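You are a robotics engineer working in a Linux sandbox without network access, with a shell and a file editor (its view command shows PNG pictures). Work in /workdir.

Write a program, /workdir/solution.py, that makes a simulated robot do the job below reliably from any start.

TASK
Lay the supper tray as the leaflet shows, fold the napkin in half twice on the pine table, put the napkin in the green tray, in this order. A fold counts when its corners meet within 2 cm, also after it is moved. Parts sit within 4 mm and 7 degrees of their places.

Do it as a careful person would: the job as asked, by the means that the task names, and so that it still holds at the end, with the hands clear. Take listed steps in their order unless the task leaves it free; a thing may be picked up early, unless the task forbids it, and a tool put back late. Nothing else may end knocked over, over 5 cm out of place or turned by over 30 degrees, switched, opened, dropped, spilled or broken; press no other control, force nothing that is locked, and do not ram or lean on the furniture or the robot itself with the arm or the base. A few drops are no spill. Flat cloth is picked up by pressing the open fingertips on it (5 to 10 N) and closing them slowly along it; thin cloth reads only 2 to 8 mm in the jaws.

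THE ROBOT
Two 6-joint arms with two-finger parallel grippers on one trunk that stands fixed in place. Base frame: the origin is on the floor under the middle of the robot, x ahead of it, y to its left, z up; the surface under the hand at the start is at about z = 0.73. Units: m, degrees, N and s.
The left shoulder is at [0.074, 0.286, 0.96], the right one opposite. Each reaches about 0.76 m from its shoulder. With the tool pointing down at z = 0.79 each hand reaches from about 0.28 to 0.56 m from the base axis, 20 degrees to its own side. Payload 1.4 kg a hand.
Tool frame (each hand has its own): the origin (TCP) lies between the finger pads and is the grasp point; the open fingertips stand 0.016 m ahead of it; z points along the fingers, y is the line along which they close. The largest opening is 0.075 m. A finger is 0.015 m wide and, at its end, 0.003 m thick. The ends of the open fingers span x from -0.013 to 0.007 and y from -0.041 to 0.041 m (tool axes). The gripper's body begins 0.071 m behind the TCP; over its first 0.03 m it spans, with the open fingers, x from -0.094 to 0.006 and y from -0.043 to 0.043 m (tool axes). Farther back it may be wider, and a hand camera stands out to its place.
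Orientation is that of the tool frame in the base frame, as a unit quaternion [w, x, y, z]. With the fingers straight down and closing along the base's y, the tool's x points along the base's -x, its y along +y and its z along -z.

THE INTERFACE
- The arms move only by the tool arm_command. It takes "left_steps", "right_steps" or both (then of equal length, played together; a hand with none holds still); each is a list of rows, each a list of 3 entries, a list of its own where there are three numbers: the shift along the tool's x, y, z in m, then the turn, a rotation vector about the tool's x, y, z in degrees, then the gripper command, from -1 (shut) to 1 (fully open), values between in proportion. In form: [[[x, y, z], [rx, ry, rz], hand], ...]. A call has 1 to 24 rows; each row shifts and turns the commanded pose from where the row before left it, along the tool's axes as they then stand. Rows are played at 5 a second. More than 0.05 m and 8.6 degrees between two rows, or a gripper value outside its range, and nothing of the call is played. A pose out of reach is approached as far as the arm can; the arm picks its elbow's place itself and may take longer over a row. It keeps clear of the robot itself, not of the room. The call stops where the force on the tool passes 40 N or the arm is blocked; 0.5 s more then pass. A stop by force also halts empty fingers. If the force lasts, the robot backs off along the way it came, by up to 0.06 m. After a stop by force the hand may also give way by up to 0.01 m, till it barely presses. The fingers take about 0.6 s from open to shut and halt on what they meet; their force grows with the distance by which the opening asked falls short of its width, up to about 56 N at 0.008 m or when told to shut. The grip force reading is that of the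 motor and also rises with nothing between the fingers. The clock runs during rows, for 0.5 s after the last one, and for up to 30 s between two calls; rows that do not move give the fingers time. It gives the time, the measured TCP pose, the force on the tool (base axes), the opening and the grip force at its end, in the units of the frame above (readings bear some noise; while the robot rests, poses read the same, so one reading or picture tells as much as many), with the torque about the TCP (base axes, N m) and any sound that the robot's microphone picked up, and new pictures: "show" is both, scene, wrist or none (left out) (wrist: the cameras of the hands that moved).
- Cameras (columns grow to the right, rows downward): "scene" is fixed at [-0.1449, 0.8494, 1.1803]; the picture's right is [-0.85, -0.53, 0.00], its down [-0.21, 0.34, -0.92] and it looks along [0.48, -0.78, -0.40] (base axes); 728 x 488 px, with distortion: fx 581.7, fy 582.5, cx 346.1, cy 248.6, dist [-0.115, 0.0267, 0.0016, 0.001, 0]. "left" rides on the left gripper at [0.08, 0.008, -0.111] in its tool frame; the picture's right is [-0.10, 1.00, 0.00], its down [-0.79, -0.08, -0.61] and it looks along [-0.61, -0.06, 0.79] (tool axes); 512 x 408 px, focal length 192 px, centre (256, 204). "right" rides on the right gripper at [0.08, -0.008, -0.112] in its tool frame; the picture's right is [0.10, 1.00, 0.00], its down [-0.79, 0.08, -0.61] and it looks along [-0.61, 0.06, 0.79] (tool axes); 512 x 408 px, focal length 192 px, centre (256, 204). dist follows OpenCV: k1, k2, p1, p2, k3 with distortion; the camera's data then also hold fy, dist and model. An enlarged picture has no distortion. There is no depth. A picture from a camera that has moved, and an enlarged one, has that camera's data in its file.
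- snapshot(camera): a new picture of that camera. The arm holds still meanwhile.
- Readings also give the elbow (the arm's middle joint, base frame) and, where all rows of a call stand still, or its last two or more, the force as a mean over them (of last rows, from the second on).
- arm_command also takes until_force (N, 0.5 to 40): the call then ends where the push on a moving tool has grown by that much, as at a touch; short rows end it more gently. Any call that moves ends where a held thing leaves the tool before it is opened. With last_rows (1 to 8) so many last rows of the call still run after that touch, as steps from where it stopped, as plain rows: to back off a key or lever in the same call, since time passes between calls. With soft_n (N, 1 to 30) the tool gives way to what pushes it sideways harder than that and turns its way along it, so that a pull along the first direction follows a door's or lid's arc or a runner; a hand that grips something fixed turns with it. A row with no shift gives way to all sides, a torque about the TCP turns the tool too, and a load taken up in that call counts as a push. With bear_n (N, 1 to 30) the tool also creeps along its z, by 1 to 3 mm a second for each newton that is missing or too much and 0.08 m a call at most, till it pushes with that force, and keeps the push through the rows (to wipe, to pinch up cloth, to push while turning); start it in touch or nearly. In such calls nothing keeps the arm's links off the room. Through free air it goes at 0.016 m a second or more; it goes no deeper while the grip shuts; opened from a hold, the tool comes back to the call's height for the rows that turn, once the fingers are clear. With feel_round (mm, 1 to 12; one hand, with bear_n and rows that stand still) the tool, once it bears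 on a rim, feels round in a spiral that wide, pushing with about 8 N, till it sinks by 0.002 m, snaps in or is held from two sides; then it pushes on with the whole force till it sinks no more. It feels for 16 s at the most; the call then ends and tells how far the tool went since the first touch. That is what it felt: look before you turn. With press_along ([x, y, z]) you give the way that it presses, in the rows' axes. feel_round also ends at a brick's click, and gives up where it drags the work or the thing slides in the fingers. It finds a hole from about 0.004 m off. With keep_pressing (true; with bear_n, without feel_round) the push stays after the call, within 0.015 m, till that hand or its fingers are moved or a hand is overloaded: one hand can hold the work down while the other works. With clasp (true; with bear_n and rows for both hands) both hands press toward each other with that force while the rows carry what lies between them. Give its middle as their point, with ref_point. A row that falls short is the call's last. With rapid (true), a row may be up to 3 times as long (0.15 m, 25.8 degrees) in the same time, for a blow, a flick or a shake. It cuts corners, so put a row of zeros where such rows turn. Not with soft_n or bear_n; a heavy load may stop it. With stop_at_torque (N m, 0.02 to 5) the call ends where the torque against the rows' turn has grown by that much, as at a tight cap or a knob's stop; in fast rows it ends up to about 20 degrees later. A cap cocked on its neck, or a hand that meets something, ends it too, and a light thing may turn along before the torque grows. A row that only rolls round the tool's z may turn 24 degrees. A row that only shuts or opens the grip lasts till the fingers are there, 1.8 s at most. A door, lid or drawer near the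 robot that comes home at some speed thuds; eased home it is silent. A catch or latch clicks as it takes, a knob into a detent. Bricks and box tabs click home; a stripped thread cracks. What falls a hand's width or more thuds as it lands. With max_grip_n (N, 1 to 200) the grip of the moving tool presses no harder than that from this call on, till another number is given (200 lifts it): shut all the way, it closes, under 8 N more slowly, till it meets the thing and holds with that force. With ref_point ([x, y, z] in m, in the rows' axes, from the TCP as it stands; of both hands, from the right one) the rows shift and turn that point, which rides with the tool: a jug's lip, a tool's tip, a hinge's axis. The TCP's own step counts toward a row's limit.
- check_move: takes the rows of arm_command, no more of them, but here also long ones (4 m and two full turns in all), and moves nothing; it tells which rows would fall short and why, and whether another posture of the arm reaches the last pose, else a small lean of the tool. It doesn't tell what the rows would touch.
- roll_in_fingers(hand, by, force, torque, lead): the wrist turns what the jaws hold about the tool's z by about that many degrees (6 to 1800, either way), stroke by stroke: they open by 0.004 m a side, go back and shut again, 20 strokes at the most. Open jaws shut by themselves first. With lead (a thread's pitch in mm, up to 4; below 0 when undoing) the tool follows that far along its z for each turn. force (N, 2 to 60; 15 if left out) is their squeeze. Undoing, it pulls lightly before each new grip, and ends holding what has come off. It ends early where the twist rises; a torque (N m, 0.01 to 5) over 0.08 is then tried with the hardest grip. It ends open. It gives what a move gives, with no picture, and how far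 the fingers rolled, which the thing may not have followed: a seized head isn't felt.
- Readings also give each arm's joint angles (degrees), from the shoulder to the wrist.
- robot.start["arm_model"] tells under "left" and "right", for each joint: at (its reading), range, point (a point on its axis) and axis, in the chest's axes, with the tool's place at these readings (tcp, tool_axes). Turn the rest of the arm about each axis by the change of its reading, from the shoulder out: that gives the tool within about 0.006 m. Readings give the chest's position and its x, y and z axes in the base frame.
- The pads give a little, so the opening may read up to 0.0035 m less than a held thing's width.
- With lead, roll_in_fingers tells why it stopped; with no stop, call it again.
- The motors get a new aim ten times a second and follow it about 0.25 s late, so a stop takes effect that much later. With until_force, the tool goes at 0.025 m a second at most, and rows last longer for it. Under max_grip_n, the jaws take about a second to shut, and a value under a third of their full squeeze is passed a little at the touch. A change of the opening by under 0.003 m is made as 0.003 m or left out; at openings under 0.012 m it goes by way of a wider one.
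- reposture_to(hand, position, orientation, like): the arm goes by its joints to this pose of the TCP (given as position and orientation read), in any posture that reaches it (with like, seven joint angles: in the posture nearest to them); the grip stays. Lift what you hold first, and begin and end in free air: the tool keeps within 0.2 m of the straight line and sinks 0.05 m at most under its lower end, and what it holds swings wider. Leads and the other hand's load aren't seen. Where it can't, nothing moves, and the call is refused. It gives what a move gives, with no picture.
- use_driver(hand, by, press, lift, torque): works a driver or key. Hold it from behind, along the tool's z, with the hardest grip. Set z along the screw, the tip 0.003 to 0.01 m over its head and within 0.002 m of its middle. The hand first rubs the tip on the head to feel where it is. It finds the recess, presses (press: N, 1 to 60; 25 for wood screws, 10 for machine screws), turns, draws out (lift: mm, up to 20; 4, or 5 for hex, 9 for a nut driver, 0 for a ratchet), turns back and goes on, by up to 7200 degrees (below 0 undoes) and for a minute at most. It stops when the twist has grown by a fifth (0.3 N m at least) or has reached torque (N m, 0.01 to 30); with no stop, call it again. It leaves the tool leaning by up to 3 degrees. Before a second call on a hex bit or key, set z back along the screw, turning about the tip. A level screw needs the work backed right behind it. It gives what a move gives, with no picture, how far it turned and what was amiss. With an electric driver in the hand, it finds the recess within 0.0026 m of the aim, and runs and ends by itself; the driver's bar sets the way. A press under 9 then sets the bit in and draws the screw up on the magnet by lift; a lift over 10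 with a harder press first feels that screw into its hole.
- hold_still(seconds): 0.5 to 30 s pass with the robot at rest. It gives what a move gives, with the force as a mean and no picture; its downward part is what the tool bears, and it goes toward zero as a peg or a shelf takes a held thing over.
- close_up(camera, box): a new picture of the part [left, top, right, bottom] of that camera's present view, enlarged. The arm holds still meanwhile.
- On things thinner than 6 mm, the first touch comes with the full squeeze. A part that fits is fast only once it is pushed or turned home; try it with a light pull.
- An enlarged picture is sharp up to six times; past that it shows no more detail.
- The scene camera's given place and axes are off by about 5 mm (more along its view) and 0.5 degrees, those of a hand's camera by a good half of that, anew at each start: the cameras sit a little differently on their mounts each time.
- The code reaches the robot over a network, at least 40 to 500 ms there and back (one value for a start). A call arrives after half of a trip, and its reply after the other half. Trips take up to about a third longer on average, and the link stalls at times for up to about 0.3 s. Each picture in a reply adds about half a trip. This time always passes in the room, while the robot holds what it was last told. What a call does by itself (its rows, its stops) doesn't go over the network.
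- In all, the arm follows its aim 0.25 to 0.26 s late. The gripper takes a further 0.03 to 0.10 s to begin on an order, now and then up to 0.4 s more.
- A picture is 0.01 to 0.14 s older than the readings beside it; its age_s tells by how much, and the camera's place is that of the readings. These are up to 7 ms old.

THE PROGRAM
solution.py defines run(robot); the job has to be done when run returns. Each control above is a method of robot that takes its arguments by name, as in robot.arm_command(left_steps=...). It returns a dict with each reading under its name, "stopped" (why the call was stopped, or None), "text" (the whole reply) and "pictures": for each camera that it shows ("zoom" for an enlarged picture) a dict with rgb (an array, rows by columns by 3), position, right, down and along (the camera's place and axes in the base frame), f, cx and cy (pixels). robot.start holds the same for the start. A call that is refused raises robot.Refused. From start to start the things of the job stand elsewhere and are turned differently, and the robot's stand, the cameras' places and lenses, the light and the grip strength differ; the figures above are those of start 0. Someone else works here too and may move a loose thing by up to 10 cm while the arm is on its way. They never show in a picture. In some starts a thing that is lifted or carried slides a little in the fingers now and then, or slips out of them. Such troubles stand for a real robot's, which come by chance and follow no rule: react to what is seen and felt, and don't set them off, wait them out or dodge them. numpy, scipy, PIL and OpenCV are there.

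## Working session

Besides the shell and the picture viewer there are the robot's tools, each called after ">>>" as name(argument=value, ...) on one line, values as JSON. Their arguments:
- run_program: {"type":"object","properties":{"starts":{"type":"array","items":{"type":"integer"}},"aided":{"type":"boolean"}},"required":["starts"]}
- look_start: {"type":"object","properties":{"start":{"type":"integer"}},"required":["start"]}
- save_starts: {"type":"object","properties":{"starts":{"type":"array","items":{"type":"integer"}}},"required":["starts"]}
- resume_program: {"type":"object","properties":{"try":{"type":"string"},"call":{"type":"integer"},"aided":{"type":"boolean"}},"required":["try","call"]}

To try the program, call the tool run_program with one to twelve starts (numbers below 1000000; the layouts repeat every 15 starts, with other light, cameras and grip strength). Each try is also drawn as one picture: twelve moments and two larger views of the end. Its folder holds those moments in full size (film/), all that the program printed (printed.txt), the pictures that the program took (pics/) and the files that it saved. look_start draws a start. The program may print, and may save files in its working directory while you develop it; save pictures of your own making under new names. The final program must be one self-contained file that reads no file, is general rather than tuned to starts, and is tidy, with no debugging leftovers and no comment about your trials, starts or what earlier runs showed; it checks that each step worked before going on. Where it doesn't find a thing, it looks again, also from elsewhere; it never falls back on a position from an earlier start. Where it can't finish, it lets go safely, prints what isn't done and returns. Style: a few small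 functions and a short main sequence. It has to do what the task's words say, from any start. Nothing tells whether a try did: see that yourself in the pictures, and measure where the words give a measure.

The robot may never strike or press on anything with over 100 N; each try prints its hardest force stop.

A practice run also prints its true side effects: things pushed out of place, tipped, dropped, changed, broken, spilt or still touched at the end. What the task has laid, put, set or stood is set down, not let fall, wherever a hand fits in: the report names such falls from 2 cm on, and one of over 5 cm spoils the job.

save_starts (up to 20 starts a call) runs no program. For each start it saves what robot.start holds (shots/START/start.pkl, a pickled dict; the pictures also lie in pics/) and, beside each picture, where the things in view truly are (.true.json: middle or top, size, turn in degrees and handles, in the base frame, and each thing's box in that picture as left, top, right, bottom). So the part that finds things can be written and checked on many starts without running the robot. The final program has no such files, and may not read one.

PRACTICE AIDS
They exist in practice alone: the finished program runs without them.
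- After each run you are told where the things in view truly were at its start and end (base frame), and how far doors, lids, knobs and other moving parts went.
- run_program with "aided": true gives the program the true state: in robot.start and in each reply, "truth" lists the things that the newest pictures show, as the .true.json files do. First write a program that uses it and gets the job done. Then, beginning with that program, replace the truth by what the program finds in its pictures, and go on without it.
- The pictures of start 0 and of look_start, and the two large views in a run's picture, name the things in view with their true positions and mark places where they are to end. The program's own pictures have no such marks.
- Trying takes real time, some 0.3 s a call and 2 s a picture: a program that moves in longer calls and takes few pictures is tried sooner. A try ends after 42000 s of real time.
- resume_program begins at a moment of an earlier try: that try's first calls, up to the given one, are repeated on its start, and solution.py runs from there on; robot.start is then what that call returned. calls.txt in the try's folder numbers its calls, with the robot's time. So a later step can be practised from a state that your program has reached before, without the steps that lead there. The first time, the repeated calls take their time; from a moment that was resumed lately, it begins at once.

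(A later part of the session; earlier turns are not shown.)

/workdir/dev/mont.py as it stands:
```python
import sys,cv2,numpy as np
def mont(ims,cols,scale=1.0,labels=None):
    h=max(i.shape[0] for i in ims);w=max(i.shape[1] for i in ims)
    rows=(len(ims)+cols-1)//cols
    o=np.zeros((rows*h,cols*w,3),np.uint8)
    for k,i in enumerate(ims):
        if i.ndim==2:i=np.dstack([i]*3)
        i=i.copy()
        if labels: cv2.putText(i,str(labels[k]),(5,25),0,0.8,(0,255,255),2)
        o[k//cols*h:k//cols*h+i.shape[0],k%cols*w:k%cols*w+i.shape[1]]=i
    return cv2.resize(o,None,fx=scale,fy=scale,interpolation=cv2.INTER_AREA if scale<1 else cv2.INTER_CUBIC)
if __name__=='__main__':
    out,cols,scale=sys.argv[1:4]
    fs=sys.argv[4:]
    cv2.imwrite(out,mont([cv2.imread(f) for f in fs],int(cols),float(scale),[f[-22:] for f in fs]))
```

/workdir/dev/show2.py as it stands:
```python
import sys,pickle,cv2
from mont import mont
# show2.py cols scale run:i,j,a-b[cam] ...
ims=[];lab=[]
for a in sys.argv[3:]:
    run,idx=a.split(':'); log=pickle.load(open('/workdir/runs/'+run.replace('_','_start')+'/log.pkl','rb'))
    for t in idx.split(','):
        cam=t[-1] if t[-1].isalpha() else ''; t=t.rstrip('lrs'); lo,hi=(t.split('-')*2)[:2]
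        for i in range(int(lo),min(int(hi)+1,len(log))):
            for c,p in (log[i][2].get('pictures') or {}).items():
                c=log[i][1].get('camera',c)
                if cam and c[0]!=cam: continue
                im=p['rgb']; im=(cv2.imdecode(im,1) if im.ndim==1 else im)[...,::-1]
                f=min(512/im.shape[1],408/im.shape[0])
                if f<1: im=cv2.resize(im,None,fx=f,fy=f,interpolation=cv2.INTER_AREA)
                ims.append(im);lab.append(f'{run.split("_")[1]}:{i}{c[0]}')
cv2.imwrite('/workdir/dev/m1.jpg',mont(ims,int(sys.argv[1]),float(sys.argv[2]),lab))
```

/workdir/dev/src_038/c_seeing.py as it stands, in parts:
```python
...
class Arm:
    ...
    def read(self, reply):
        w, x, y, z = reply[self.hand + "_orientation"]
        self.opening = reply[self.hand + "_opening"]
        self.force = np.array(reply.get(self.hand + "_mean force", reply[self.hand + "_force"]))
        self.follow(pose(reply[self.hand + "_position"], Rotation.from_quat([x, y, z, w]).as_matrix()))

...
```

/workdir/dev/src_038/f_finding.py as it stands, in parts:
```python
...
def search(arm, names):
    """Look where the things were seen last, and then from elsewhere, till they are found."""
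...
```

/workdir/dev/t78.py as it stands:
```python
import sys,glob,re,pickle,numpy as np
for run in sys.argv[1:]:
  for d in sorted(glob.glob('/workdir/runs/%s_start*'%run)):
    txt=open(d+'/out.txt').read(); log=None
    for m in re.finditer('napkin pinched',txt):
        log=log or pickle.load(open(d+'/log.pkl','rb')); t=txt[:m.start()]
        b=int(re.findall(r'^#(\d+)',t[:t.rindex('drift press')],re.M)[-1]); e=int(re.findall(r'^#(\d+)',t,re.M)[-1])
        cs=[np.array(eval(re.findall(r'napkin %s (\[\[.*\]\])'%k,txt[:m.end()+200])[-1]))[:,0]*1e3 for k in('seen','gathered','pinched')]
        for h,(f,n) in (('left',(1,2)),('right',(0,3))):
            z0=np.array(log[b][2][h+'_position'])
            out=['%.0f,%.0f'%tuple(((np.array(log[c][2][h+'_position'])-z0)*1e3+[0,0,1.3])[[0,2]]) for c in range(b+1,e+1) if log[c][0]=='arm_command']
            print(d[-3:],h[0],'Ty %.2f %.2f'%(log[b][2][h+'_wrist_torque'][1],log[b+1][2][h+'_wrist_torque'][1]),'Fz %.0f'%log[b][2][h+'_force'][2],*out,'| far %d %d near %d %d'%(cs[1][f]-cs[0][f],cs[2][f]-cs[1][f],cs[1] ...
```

```bash
cd /workdir/dev; grep -n "126, 70\|scene" ../runs/038_start196/out.txt | sed -n 2,12p | cut -c1-60; python3 t78.py 036 038 | cut -c1-220
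```

```text
593:#256 close_up {'camera': 'right', 'box': [126, 70, 386, 
597:#259 close_up {'camera': 'right', 'box': [126, 70, 386, 
602:#262 close_up {'camera': 'right', 'box': [126, 70, 386, 
623:#269 close_up {'camera': 'scene', 'box': [321, 140, 422,
641:#275 close_up {'camera': 'right', 'box': [126, 70, 386, 
651:#280 close_up {'camera': 'right', 'box': [126, 70, 386, 
661:#285 close_up {'camera': 'right', 'box': [126, 70, 386, 
665:#287 close_up {'camera': 'right', 'box': [126, 70, 386, 
668:#289 close_up {'camera': 'scene', 'box': [305, 148, 392,
678:#294 close_up {'camera': 'left', 'box': [126, 70, 386, 2
681:#296 close_up {'camera': 'left', 'box': [126, 70, 386, 2
180 l Ty 0.24 0.01 Fz 9 -2,1 -1,4 -1,5 | far -16 2 near 15 2 o=2.1 dt 6.7
180 r Ty -0.06 0.03 Fz 10 1,1 0,5 0,5 | far -16 -8 near 18 -2 o=2.1 dt 6.7
181 l Ty 0.25 -0.01 Fz 9 -1,1 -1,6 -1,7 | far -15 -4 near 15 0 o=1.6 dt 2.3
181 r Ty 0.09 0.02 Fz 11 0,2 1,5 1,7 | far -17 0 near 17 3 o=1.6 dt 2.3
182 l Ty 0.30 0.07 Fz 8 -5,1 -2,6 -3,8 | far -16 -2 near 11 4 o=1.7 dt 2.0
182 r Ty 0.28 -0.01 Fz 13 -1,1 -1,4 -1,5 | far -19 -1 near 18 2 o=2.0 dt 2.0
184 l Ty 0.26 0.11 Fz 9 -2,1 0,9 -0,7 -0,7 | far -16 -4 near 11 2 o=1.9 dt 1.8
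184 r Ty 0.41 0.14 Fz 12 -2,1 1,12 -0,7 0,6 | far -16 -4 near 15 4 o=1.9 dt 1.8
185 l Ty 0.22 0.05 Fz 10 -1,1 1,4 2,6 2,7 | far -17 -3 near 16 -1 o=1.9 dt 2.5
185 r Ty 0.14 0.03 Fz 10 -1,2 0,5 0,5 2,9 | far -18 -1 near 14 8 o=1.6 dt 2.5
186 l Ty 0.11 -0.04 Fz 12 1,2 2,3 0,4 0,6 | far -15 -6 near 15 -1 o=2.0 dt 1.8
186 r Ty 0.18 0.03 Fz 10 -1,1 -1,5 -1,5 0,10 | far -15 -1 near 15 1 o=1.8 dt 1.8
187 l Ty 0.26 0.10 Fz 10 0,2 1,4 0,4 1,7 | far -15 -3 near 17 -1 o=1.7 dt 2.3
187 r Ty 0.28 0.10 Fz 11 -2,1 0,9 1,8 0,5 | far -16 -4 near 13 9 o=1.7 dt 2.3
188 l Ty 0.18 0.06 Fz 10 -1,1 1,5 -0,6 2,9 | far -16 -12 near 17 -3 o=1.9 dt 11.7
188 r Ty 0.02 0.00 Fz 11 -0,1 1,3 -1,5 -1,7 | far -16 -6 near 14 3 o=1.9 dt 11.7
188 l Ty 0.07 0.05 Fz 9 0,2 -0,5 -0,6 1,8 | far -15 2 near 16 -2 o=0.0 dt 2.3
188 r Ty 0.01 -0.02 Fz 10 -0,1 1,3 0,6 -1,7 | far -17 -5 near 14 3 o=1.9 dt 2.3
189 l Ty 0.27 0.04 Fz 12 -1,1 -0,4 -0,4 0,8 | far -14 -3 near 15 -4 o=1.9 dt 2.4
189 r Ty 0.26 0.04 Fz 10 -2,1 5,14 2,3 3,3 | far -18 3 near 14 13 o=1.9 dt 2.4
190 l Ty 0.07 0.06 Fz 12 0,1 2,4 1,4 0,5 | far -18 8 near 17 12 o=1.6 dt 6.7
190 r Ty 0.18 -0.03 Fz 10 -3,1 -1,4 -1,4 -1,7 | far -16 -8 near 13 9 o=1.6 dt 6.7
191 l Ty 0.12 -0.07 Fz 10 -1,2 -2,4 -2,5 -1,8 | far -17 1 near 15 4 o=1.8 dt 2.2
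191 r Ty 0.20 0.02 Fz 10 -2,2 0,7 -1,6 -2,5 | far -15 -5 near 13 4 o=1.8 dt 2.2
196 l Ty -0.29 0.05 Fz 11 1,2 0,6 -1,6 -1,7 | far -14 -4 near 18 -2 o=1.7 dt 1.6
196 r Ty 0.24 0.01 Fz 14 -0,1 1,6 0,7 -1,9 | far -17 -6 near 16 0 o=2.0 dt 1.6
196 l Ty -0.15 0.03 Fz 11 1,1 1,9 1,8 -0,6 | far -14 -3 near 16 0 o=1.7 dt 1.5
196 r Ty 0.19 0.01 Fz 9 -1,2 -2,7 -1,10 -1,10 | far -18 2 near 14 0 o=1.7 dt 1.5
197 l Ty 0.33 0.02 Fz 12 -1,2 -3,5 -2,8 -2,10 | far -18 -4 near 15 -2 o=1.7 dt 1.6
197 r Ty 0.26 0.05 Fz 10 -3,1 -3,7 -2,10 -1,11 | far -18 -1 near 15 7 o=1.7 dt 1.6
198 l Ty 0.28 0.01 Fz 10 -2,1 -1,9 -1,8 | far -18 2 near 15 5 o=1.7 dt 1.5
198 r Ty 0.25 0.01 Fz 10 -1,2 -2,8 -2,8 | far -16 -4 near 16 -1 o=1.7 dt 1.5
198 l Ty 0.06 0.08 Fz 9 -1,1 -2,5 -2,8 -2,8 | far -16 -3 near 16 0 o=1.7 dt 1.5
198 r Ty 0.33 0.00 Fz 10 -1,1 -2,7 -1,10 -2,11 | far -17 -1 near 13 1 o=1.7 dt 1.5
199 l Ty 0.25 0.10 Fz 10 -3,1 -3,6 -3,7 -3,8 | far -12 -8 near 0 0 o=1.7 dt 6.7
199 r Ty 0.31 0.01 Fz 11 -3,0 -3,9 -3,10 -3,8 | far -16 -6 near 13 3 o=2.0 dt 6.7
200 l Ty 0.28 0.02 Fz 10 -2,1 -2,5 -1,10 -1,13 | far -15 -8 near 13 2 o=1.6 dt 2.4
200 r Ty 0.18 0.06 Fz 10 -0,1 0,8 0,8 -1,8 | far -18 -5 near 17 0 o=1.8 dt 2.4
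200 l Ty 0.24 0.07 Fz 10 -2,1 -3,4 -3,8 -0,12 | far -16 -2 near 14 -1 o=1.6 dt 1.7
200 r Ty 0.31 0.01 Fz 11 -2,1 -2,8 -2,9 -2,9 | far -17 0 near 10 9 o=1.6 dt 1.7
201 l Ty -0.16 0.06 Fz 12 2,2 -0,4 -2,5 -1,7 | far -14 -11 near 18 -6 o=1.8 dt 2.1
201 r Ty 0.28 0.14 Fz 10 -3,1 -2,7 -2,9 -1,11 | far -16 1 near 11 26 o=2.1 dt 2.1
203 l Ty 0.26 0.04 Fz 8 -2,0 -2,8 -2,8 -0,11 | far -17 0 near 13 5 o=2.0 dt 1.5
203 r Ty 0.22 -0.03 Fz 9 -1,1 -1,6 -0,10 0,12 | far -18 0 near 14 9 o=1.6 dt 1.5
205 l Ty 0.12 -0.02 Fz 10 -1,1 -4,4 -4,8 -2,11 | far -15 -5 near 18 12 o=1.9 dt 11.0
205 r Ty 0.29 -0.01 Fz 11 -2,1 -1,5 0,11 -1,11 | far -16 -13 near 10 1 o=1.6 dt 11.0
205 l Ty 0.21 0.04 Fz 9 -2,1 -3,5 -4,5 -4,5 | far -18 -1 near 14 -3 o=1.6 dt 1.5
205 r Ty 0.29 -0.04 Fz 12 -1,2 -1,6 -2,8 -2,8 | far -18 -3 near 16 -4 o=1.8 dt 1.5
207 l Ty 0.10 0.03 Fz 11 1,2 1,6 0,5 -0,6 | far -14 -2 near 17 -1 o=1.8 dt 1.5
207 r Ty 0.28 0.04 Fz 10 -2,1 -2,7 -2,7 -2,9 | far -19 -2 near 14 5 o=1.8 dt 1.5
208 l Ty 0.28 0.06 Fz 9 -1,1 -3,5 -2,10 -2,11 | far -16 -1 near 15 0 o=1.6 dt 1.6
208 r Ty 0.01 0.02 Fz 10 0,2 0,7 -0,8 -0,9 | far -15 -9 near 15 1 o=2.0 dt 1.6
208 l Ty 0.21 0.07 Fz 8 -2,1 -4,5 -4,9 -4,11 | far -18 -1 near 13 3 o=1.6 dt 1.8
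208 r Ty 0.21 0.03 Fz 9 -2,1 -3,6 -1,9 -0,11 | far -19 1 near 11 8 o=1.6 dt 1.8
209 l Ty 0.20 0.01 Fz 10 -2,1 -2,6 -3,6 -2,9 | far -16 1 near 14 3 o=1.8 dt 1.7
209 r Ty 0.33 0.03 Fz 11 -2,1 -4,5 -1,11 -2,12 | far -18 -7 near 14 2 o=1.8 dt 1.7
```

```bash
cd /workdir/dev; for d in ../runs/038_start*; do echo -n "$(basename $d | cut -c10-): "; grep -A8 "napkin pinched" $d/out.txt | grep "  side" | tr -s ' ' | tr '\n' ';'; grep "napkin FOLD1" $d/out.txt | head -1 | python3 -c "
import sys,re,numpy as np
for l in sys.stdin:
    c=np.array(eval(re.search(r'\[\[.*\]\]',l).group()));print(((c[2]-c[1])[:2]*1e3).round(),((c[3]-c[0])[:2]*1e3).round(),end='')"; echo; done; awk '/^#213 /,/^#225 /' ../runs/038_start197/out.txt | grep -v "fit \|reaching" | cut -c1-170; python3 show2.py 3 1.2 038_197:214r,220r,220l,225r,226-240s
```

```text
196:  side left -144 146; side right -144 140; side left -144 144; side right -144 140;[-3.  4.] [-4.  7.]
197:  side left -146 140; side right -146 140;[0. 1.] [-39.   3.]
198:  side left -143 143; side right -144 141; side left -144 142; side right -143 140;[-3.  5.] [-18.  29.]
199:  side left -149 141; side right -147 139;[-20.  30.] [-4. 41.]
200:  side left -143 137; side right -143 137; side left -145 139; side right -140 138;[-8.  6.] [-7.  8.]
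201:  side left -142 137; side right -130 138;[2. 1.] [-15.   0.]
203:  side left -143 141; side right -143 138;[-4.  6.] [-6.  9.]
204: 
205:  side left -84 132; side right -144 132; side left -72 133; side right -141 132;[-4.  5.] [-10.   5.]
207:  side left -147 145; side right -145 141;[-2.  6.] [-5.  7.]
208:  side left -145 143; side right -143 141; side left -144 144; side right -144 139;[-4.  5.] [-4. 10.]
209:  side left -147 146; side right -145 138;[-5.  6.] [-3.  8.]
#213 t=300.6 {'show': 'wrist'}  l12 [0.315 0.094 1.027] F[-1.4, 0.3, -0.1] o=74.5 g=0 r12 [ 0.314 -0.201  1.024] F[0.0, -0.4, -1.0] o=74.8 g=0
   corners [[623, 155], [304, 117], [339, -203], [657, -165]] [1, 1, 1, 1]
  napkin seen [[0.659, -0.169, 0.731], [0.624, 0.148, 0.731], [0.307, 0.112, 0.731], [0.341, -0.197, 0.746]] 0.746 1.0
   NOTE spread [ 2. -0.  1.] gain 1 slack 3 [1, 3] 
   NOTE strip [ 0.2   -0.134] 6
#214 t=306.7 {'show': 'wrist'}  l16 [0.458 0.121 0.797] F[-0.5, -0.4, -0.9] o=53.4 g=0 r16 [ 0.499 -0.165  0.796] F[-2.4, -0.6, 0.6] o=52.2 g=0
   side left -164 155
   side right -161 160
#215 t=308.5 {'max_grip_n': 200}  l2 [0.457 0.111 0.766] F[-2.7, 1.8, 0.3] o=53.4 g=0 r2 [ 0.5   -0.16   0.772] F[1.3, -0.1, -0.4] o=52.2 g=0
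#216 t=310.6   l6 [0.459 0.11  0.746] F[1.0, 0.3, 12.0] o=53.4 g=0 r6 [ 0.499 -0.158  0.747] F[1.3, -0.2, 9.6] o=51.9 g=0
   drift press [-0.3  2.3  1.1][ 0.2  0.2 -0.1] [0.  0.9 1.2][0.2 0.1 0.4]
#217 t=314.1   l6 [0.458 0.11  0.746] F[0.3, -0.3, 9.7] o=19.7 g=1 r6 [ 0.496 -0.159  0.747] F[-0.1, 0.2, 9.2] o=20.9 g=1
  napkin gathered [[0.641, -0.175, 0.731], [0.606, 0.146, 0.731], [0.322, 0.117, 0.731], [0.356, -0.197, 0.748]] 0.749 0.92
   drift ease [-1.6  2.1  0.4][ 0.1  0.6 -0.1] [-2.8  0.   0.4][-0.3  0.4 -0. ]
#218 t=316.3   l4 [0.457 0.111 0.75 ] F[0.0, 0.4, 0.1] o=22.6 g=0 r4 [ 0.496 -0.161  0.752] F[-2.6, -1.1, -0.6] o=20.6 g=0
#219 t=317.4   l1 [0.457 0.111 0.752] F[-0.8, 0.5, -0.9] o=22.6 g=0 r1 [ 0.497 -0.16   0.756] F[-0.4, -0.4, -1.2] o=20.6 g=0
   steer [ 0.1  0.1 -0.7] [1.3 0.2 0.9]
#220 t=319.0 {'show': 'wrist'}  l3 [0.457 0.111 0.754] F[1.4, -0.3, 0.6] o=1.7 g=58 r3 [ 0.497 -0.16   0.757] F[0.9, 0.8, -1.3] o=1.7 g=58
   HELD [1.7, 1.7] [10.3, 11.4]
  napkin pinched [[0.64, -0.174, 0.731], [0.602, 0.147, 0.731], [0.32, 0.114, 0.731], [0.363, -0.197, 0.746]] 0.749 0.9
   side left -146 140
   side right -146 140
   NOTE strip run 10
#221 t=324.3   l19 [0.62  0.015 0.91 ] F[2.7, -1.9, 0.5] o=1.7 g=58 r19 [ 0.648 -0.258  0.916] F[1.3, 0.2, -0.1] o=1.7 g=58
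#222 t=328.2   l15 [ 0.427 -0.008  0.753] F[0.5, -0.2, -0.4] o=1.7 g=58 r15 [ 0.464 -0.278  0.76 ] F[-1.0, -0.1, -0.6] o=1.7 g=58
#223 t=329.3   l1 [ 0.426 -0.008  0.753] F[1.1, -1.3, -1.3] o=15.7 g=0 r1 [ 0.46  -0.277  0.761] F[-0.3, -0.2, -1.5] o=15.7 g=0
#224 t=331.4   l6 [ 0.426 -0.008  0.824] F[-0.2, 0.3, -0.2] o=15.7 g=0 r6 [ 0.459 -0.277  0.834] F[-0.5, 0.8, -1.1] o=15.7 g=0
#225 t=335.3 {'show': 'wrist'}  l15 [0.317 0.095 1.027] F[0.2, -0.3, 0.3] o=75.1 g=0 r15 [ 0.316 -0.201  1.028] F[0.0, 0.5, -0.5] o=74.5 g=0
```

View /workdir/dev/m1.jpg

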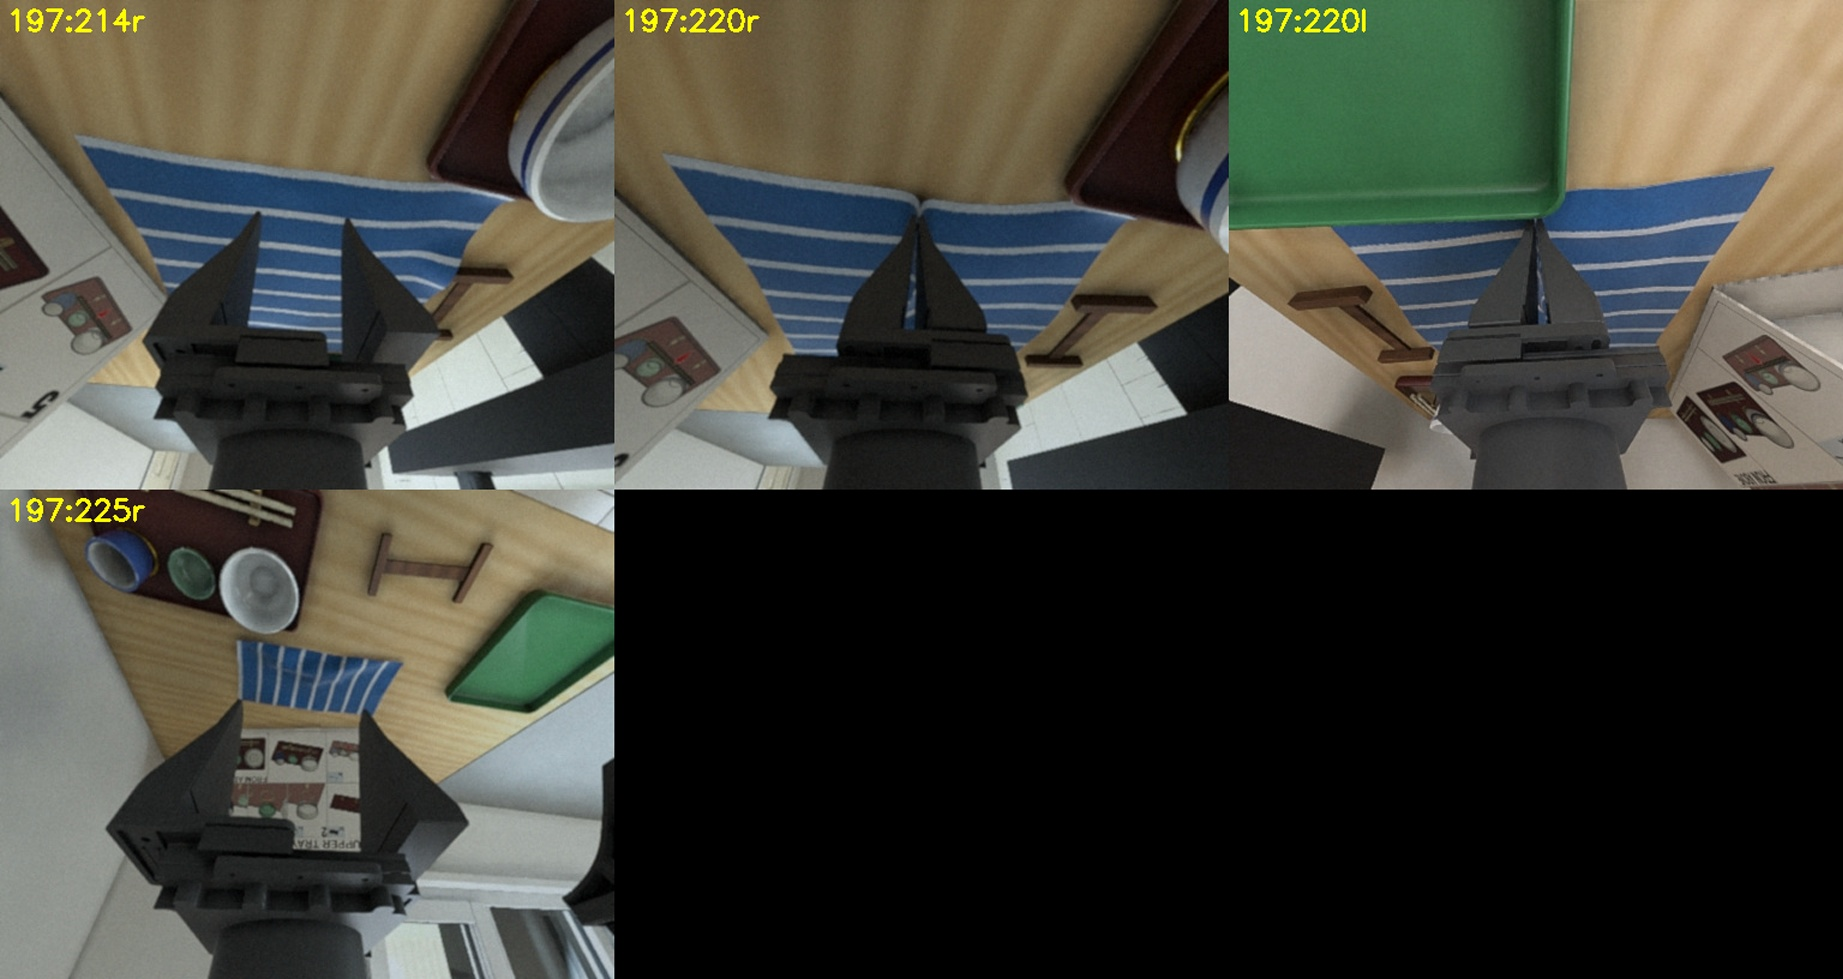

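```bash
cd /workdir/dev
cat > t84.py <<'E'
import sys,glob,re,numpy as np
rows=[]
for r in sys.argv[1:]:
  for d in sorted(glob.glob(f'../runs/{r}_start*')):
    t=open(d+'/out.txt').read()
    m=re.search(r'napkin FOLD1 (\[\[.*\]\])',t)
    if not m: continue
    c=np.array(eval(m.group(1)))*1e3; pre=t[:m.start()]
    p=np.array(eval(re.findall(r'napkin pinched (\[\[.*\]\])',pre)[-1]))*1e3
    s=np.array(eval(re.findall(r'napkin seen (\[\[.*\]\])',pre[:pre.rfind('napkin pinched')])[-1]))*1e3
    run=re.findall(r'strip run (\d+)',pre); tray=eval(re.findall(r'fit r tray.* at \[ *([-\d.]+) +([-\d.]+)',pre)[-1].__repr__()); tx,ty=float(tray[0])*1e3,float(tray[1])*1e3
    n=int(d.split('start')[1])
    rows.append((n%15,n,run[-1] if run else '?','c3 rel tray',(s[3,:2]-[tx+85,ty+137.5]).round(),'z seen',(s[:,2]-731).round(),'z pinched',(p[:,2]-731).round(),'sides',np.linalg.norm(p[1]-p[2]).round(),np.linalg.norm(p[0]-p[3]).round(),'| c2-c1',(c[2]-c[1]).round(),'c3-c0',(c[3]-c[0]).round()))
for r in sorted(rows,key=lambda r:r[:2]): print(*[(' '.join('%d'%v for v in x) if isinstance(x,np.ndarray) else x) for x in r])
E
python3 t84.py 034 035 036 038
```

```text
0 150 ? c3 rel tray -46 1 z seen 0 0 0 0 z pinched 0 0 0 0 sides 289.0 283.0 | c2-c1 -2 5 -1 c3-c0 -7 6 -1
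0 165 ? c3 rel tray -14 1 z seen 0 0 0 0 z pinched 0 0 0 0 sides 288.0 281.0 | c2-c1 -3 8 -1 c3-c0 -2 12 0
0 180 40 c3 rel tray -50 6 z seen 0 0 0 0 z pinched 0 0 0 0 sides 289.0 283.0 | c2-c1 -4 8 -1 c3-c0 -2 7 -1
1 151 ? c3 rel tray 6 -14 z seen 0 0 0 0 z pinched 0 0 0 0 sides 287.0 282.0 | c2-c1 -4 7 0 c3-c0 -3 9 0
1 181 40 c3 rel tray 10 -15 z seen 0 0 0 0 z pinched 0 0 0 0 sides 286.0 283.0 | c2-c1 -5 5 0 c3-c0 -5 8 -1
1 196 40 c3 rel tray 7 -21 z seen 0 0 0 0 z pinched 0 0 0 0 sides 284.0 281.0 | c2-c1 -3 4 0 c3-c0 -4 7 -1
2 167 ? c3 rel tray -84 1 z seen 0 0 0 11 z pinched 0 0 0 14 sides 285.0 279.0 | c2-c1 -6 3 -1 c3-c0 -8 5 -1
2 182 15 c3 rel tray -67 0 z seen 0 0 0 14 z pinched 0 0 0 20 sides 287.0 280.0 | c2-c1 -10 7 0 c3-c0 -6 11 0
2 197 10 c3 rel tray -78 0 z seen 0 0 0 15 z pinched 0 0 0 15 sides 284.0 278.0 | c2-c1 0 1 -1 c3-c0 -39 3 0
3 153 ? c3 rel tray -51 28 z seen 0 0 0 0 z pinched 0 0 0 0 sides 286.0 280.0 | c2-c1 -6 6 0 c3-c0 -7 9 0
3 168 ? c3 rel tray -58 24 z seen 0 0 0 0 z pinched 0 0 0 0 sides 288.0 281.0 | c2-c1 -5 4 -1 c3-c0 -8 8 0
3 198 40 c3 rel tray -50 32 z seen 0 0 0 0 z pinched 0 0 0 0 sides 287.0 279.0 | c2-c1 -3 5 -1 c3-c0 -18 29 -1
4 154 ? c3 rel tray -46 2 z seen 0 0 0 0 z pinched 0 0 0 0 sides 286.0 282.0 | c2-c1 -4 1 -1 c3-c0 -4 13 0
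4 169 ? c3 rel tray -60 31 z seen 0 0 0 0 z pinched 0 0 0 0 sides 283.0 281.0 | c2-c1 -5 5 -2 c3-c0 0 15 0
4 184 13 c3 rel tray -46 34 z seen 0 0 6 0 z pinched 0 0 6 0 sides 285.0 279.0 | c2-c1 -8 6 0 c3-c0 -7 14 0
4 199 13 c3 rel tray -47 44 z seen 0 0 4 0 z pinched 0 0 4 0 sides 278.0 281.0 | c2-c1 -20 30 2 c3-c0 -4 41 0
5 170 ? c3 rel tray -70 -1 z seen 0 0 0 0 z pinched 0 0 0 0 sides 287.0 276.0 | c2-c1 -12 10 1 c3-c0 -4 13 0
5 185 0 c3 rel tray -59 1 z seen 0 0 0 0 z pinched 0 0 0 0 sides 288.0 281.0 | c2-c1 -4 4 -1 c3-c0 -6 8 0
5 200 0 c3 rel tray -67 1 z seen 0 0 0 0 z pinched 0 0 0 0 sides 289.0 280.0 | c2-c1 -8 6 0 c3-c0 -7 8 0
6 171 ? c3 rel tray 8 -29 z seen 0 0 0 0 z pinched 0 0 0 0 sides 286.0 271.0 | c2-c1 -2 2 0 c3-c0 -4 3 -1
6 186 40 c3 rel tray 4 -32 z seen 0 0 0 0 z pinched 0 0 0 0 sides 284.0 278.0 | c2-c1 0 4 -1 c3-c0 -3 6 -1
6 201 40 c3 rel tray 5 -30 z seen 0 0 0 0 z pinched 0 0 0 0 sides 285.0 252.0 | c2-c1 2 1 -1 c3-c0 -15 0 0
7 172 ? c3 rel tray -108 12 z seen 0 0 0 0 z pinched 0 0 0 0 sides 287.0 282.0 | c2-c1 -3 3 0 c3-c0 -7 8 0
7 187 3 c3 rel tray -103 8 z seen 0 1 0 0 z pinched 0 0 0 0 sides 287.0 281.0 | c2-c1 -2 0 0 c3-c0 -9 6 0
8 158 ? c3 rel tray -72 15 z seen 0 0 0 0 z pinched 0 0 0 0 sides 287.0 283.0 | c2-c1 -4 7 0 c3-c0 -1 7 -1
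8 203 40 c3 rel tray -69 7 z seen 0 0 0 0 z pinched 0 0 0 0 sides 286.0 281.0 | c2-c1 -4 6 0 c3-c0 -6 9 0
9 174 ? c3 rel tray -70 4 z seen 0 0 0 0 z pinched 0 0 0 0 sides 288.0 282.0 | c2-c1 -8 7 1 c3-c0 -7 9 0
9 189 0 c3 rel tray -78 6 z seen 0 0 0 0 z pinched 0 0 0 0 sides 287.0 281.0 | c2-c1 -4 3 0 c3-c0 -8 10 0
10 190 16 c3 rel tray -60 -2 z seen 0 0 0 0 z pinched 0 0 0 0 sides 283.0 276.0 | c2-c1 -42 18 1 c3-c0 -5 29 0
10 205 15 c3 rel tray -66 6 z seen 0 0 0 0 z pinched 0 0 0 0 sides 285.0 275.0 | c2-c1 -4 5 -1 c3-c0 -10 5 0
11 161 ? c3 rel tray -58 26 z seen 0 0 0 0 z pinched 0 0 0 0 sides 287.0 282.0 | c2-c1 -8 6 1 c3-c0 -6 7 0
11 176 ? c3 rel tray -62 30 z seen 0 0 0 0 z pinched 0 0 0 0 sides 288.0 282.0 | c2-c1 -6 5 1 c3-c0 -9 8 0
11 191 40 c3 rel tray -59 27 z seen 0 0 0 0 z pinched 0 0 0 0 sides 288.0 283.0 | c2-c1 -5 5 1 c3-c0 -7 8 0
12 177 ? c3 rel tray 6 -16 z seen 0 0 0 0 z pinched 0 0 0 0 sides 286.0 284.0 | c2-c1 -4 8 0 c3-c0 -6 9 0
12 207 40 c3 rel tray 5 -11 z seen 0 0 0 0 z pinched 0 0 0 0 sides 286.0 281.0 | c2-c1 -2 6 -1 c3-c0 -5 7 0
13 163 ? c3 rel tray -37 23 z seen 0 0 0 0 z pinched 0 0 0 0 sides 287.0 283.0 | c2-c1 -6 4 0 c3-c0 -6 7 0
13 178 ? c3 rel tray -44 20 z seen 0 0 0 0 z pinched 0 0 0 0 sides 287.0 281.0 | c2-c1 -8 8 1 c3-c0 -4 11 0
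13 208 40 c3 rel tray -47 24 z seen 0 0 0 0 z pinched 0 0 0 0 sides 287.0 280.0 | c2-c1 -4 5 0 c3-c0 -4 10 0
14 164 ? c3 rel tray -46 13 z seen 0 0 0 0 z pinched 0 0 0 0 sides 288.0 281.0 | c2-c1 -3 4 0 c3-c0 -2 9 0
14 209 40 c3 rel tray -51 19 z seen 0 0 0 0 z pinched 0 0 0 0 sides 288.0 282.0 | c2-c1 -5 6 0 c3-c0 -3 8 -1
```

```bash
cd /workdir/dev; sed -n '/^def fold_across/,/^def scoop/p' src_035/j_folding.py | grep -v DEV; grep -n "hang" ../runs/021_start3*/out.txt | head -8 | cut -c1-220; python3 show2.py 3 1.2 038_198:282r,287r,289r,305s 038_201:$(grep -B3 -m1 "napkin pinched" ../runs/038_start201/out.txt | grep -o "^#[0-9]*" | tail -1 | tr -d '#')r 038_197:243s
```

```text
def fold_across(arms):
    """The first fold: lift the napkin by its middle line and lay it down with both halves trailing."""
    estimate = arms[0].estimate
    frame = spread_napkin(arms)
    gaps = {"green tray": 0.05, "tray": 0.022, "stand": 0.025, "leaflet": 0.005}
    wish = flat_pose(estimate.get("tray")[0] + 0.22, -0.125)
    place = free_place(estimate, (0.1, NAPKIN / 2), gaps, wish, (0.002, 0.01))[0]
    axes = pinch_fold_line(arms, frame)
    half = np.linalg.norm(tip(arms[0]) - tip(arms[1])) / 2 + 0.001
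    hem = apply(place, np.linspace((0.1, -half, 0.005), (0.1, half, 0.005), 9))
    run = np.clip(box_gaps(estimate, hem + 0.05 * UP, ["leaflet"]).min() - 0.045, 0, 0.04)

    def station(arm, base, x, height, lean):
        point = apply(base, (x, arm.side * half, height))
        leans = sorted(range(0, 61, 5), key=lambda other: abs(other - lean))
        return tips_at(point, reaching(arm, [point], [base[:3, :3] @ leaned(axes[arm], AHEAD, a) for a in leans], 0))

    move({arm: [shifted(arm.tool(), 0.04 * UP), station(arm, frame, 0, 0.175, 10),
                station(arm, place, 0.1 + run, 0.17, 40)] for arm in arms}, step=0.02)
    check_held(arms)
    way = [(0.09 + run, 0.15, 40), (0.0, 0.10, 40), (-0.062, 0.03, 25), (-0.09, 0.012, 25)]
    move({arm: [station(arm, place, *stop) for stop in way] for arm in arms}, step=0.02)
    check_held(arms)
    move({arm: [shifted(arm.tool(), (-0.002, 0, 0.004))] for arm in arms}, opening=0.016)
    move({arm: [shifted(arm.tool(), by) for by in ((-0.006, 0, 0.025), (0, 0, 0.075))] for arm in arms}, step=0.015)
    expect_napkin(arms, place[:3, 3])


def scoop_end(arm, end):
../runs/021_start30/out.txt:183:  napkin hang1 [[0.694, -0.167, 0.751], [0.712, 0.156, 0.758], [0.682, 0.165, 0.754], [0.689, -0.156, 0.747]] 0.911 0.16 d [13, 32, 324, 321, 332, 313]
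../runs/021_start30/out.txt:239:  napkin hang [[0.611, -0.147, 0.792], [0.588, -0.095, 0.77], [0.572, -0.098, 0.745], [0.591, -0.115, 0.78]] 0.919 0.1 d [40, 30, 61, 43, 78, 23]
../runs/021_start37/out.txt:134:  napkin hang1 [[0.72, -0.161, 0.758], [0.715, 0.162, 0.752], [0.696, 0.171, 0.752], [0.717, -0.149, 0.754]] 0.909 0.16 d [13, 21, 323, 321, 333, 311]
../runs/021_start37/out.txt:173:  napkin hang [[0.661, -0.122, 0.763], [0.636, -0.079, 0.766], [0.625, -0.099, 0.743], [0.645, -0.108, 0.753]] 0.907 0.09 d [23, 32, 50, 24, 47, 33]
../runs/021_start38/out.txt:127:  napkin hang1 [[0.642, -0.155, 0.751], [0.639, 0.168, 0.76], [0.627, 0.174, 0.753], [0.635, -0.147, 0.748]] 0.909 0.15 d [11, 15, 323, 321, 329, 315]
../runs/021_start38/out.txt:185:  napkin hang [[0.56, -0.092, 0.785], [0.557, -0.077, 0.78], [0.547, -0.083, 0.757], [0.546, -0.084, 0.781]] 0.92 0.09 d [17, 26, 16, 24, 32, 13]
```

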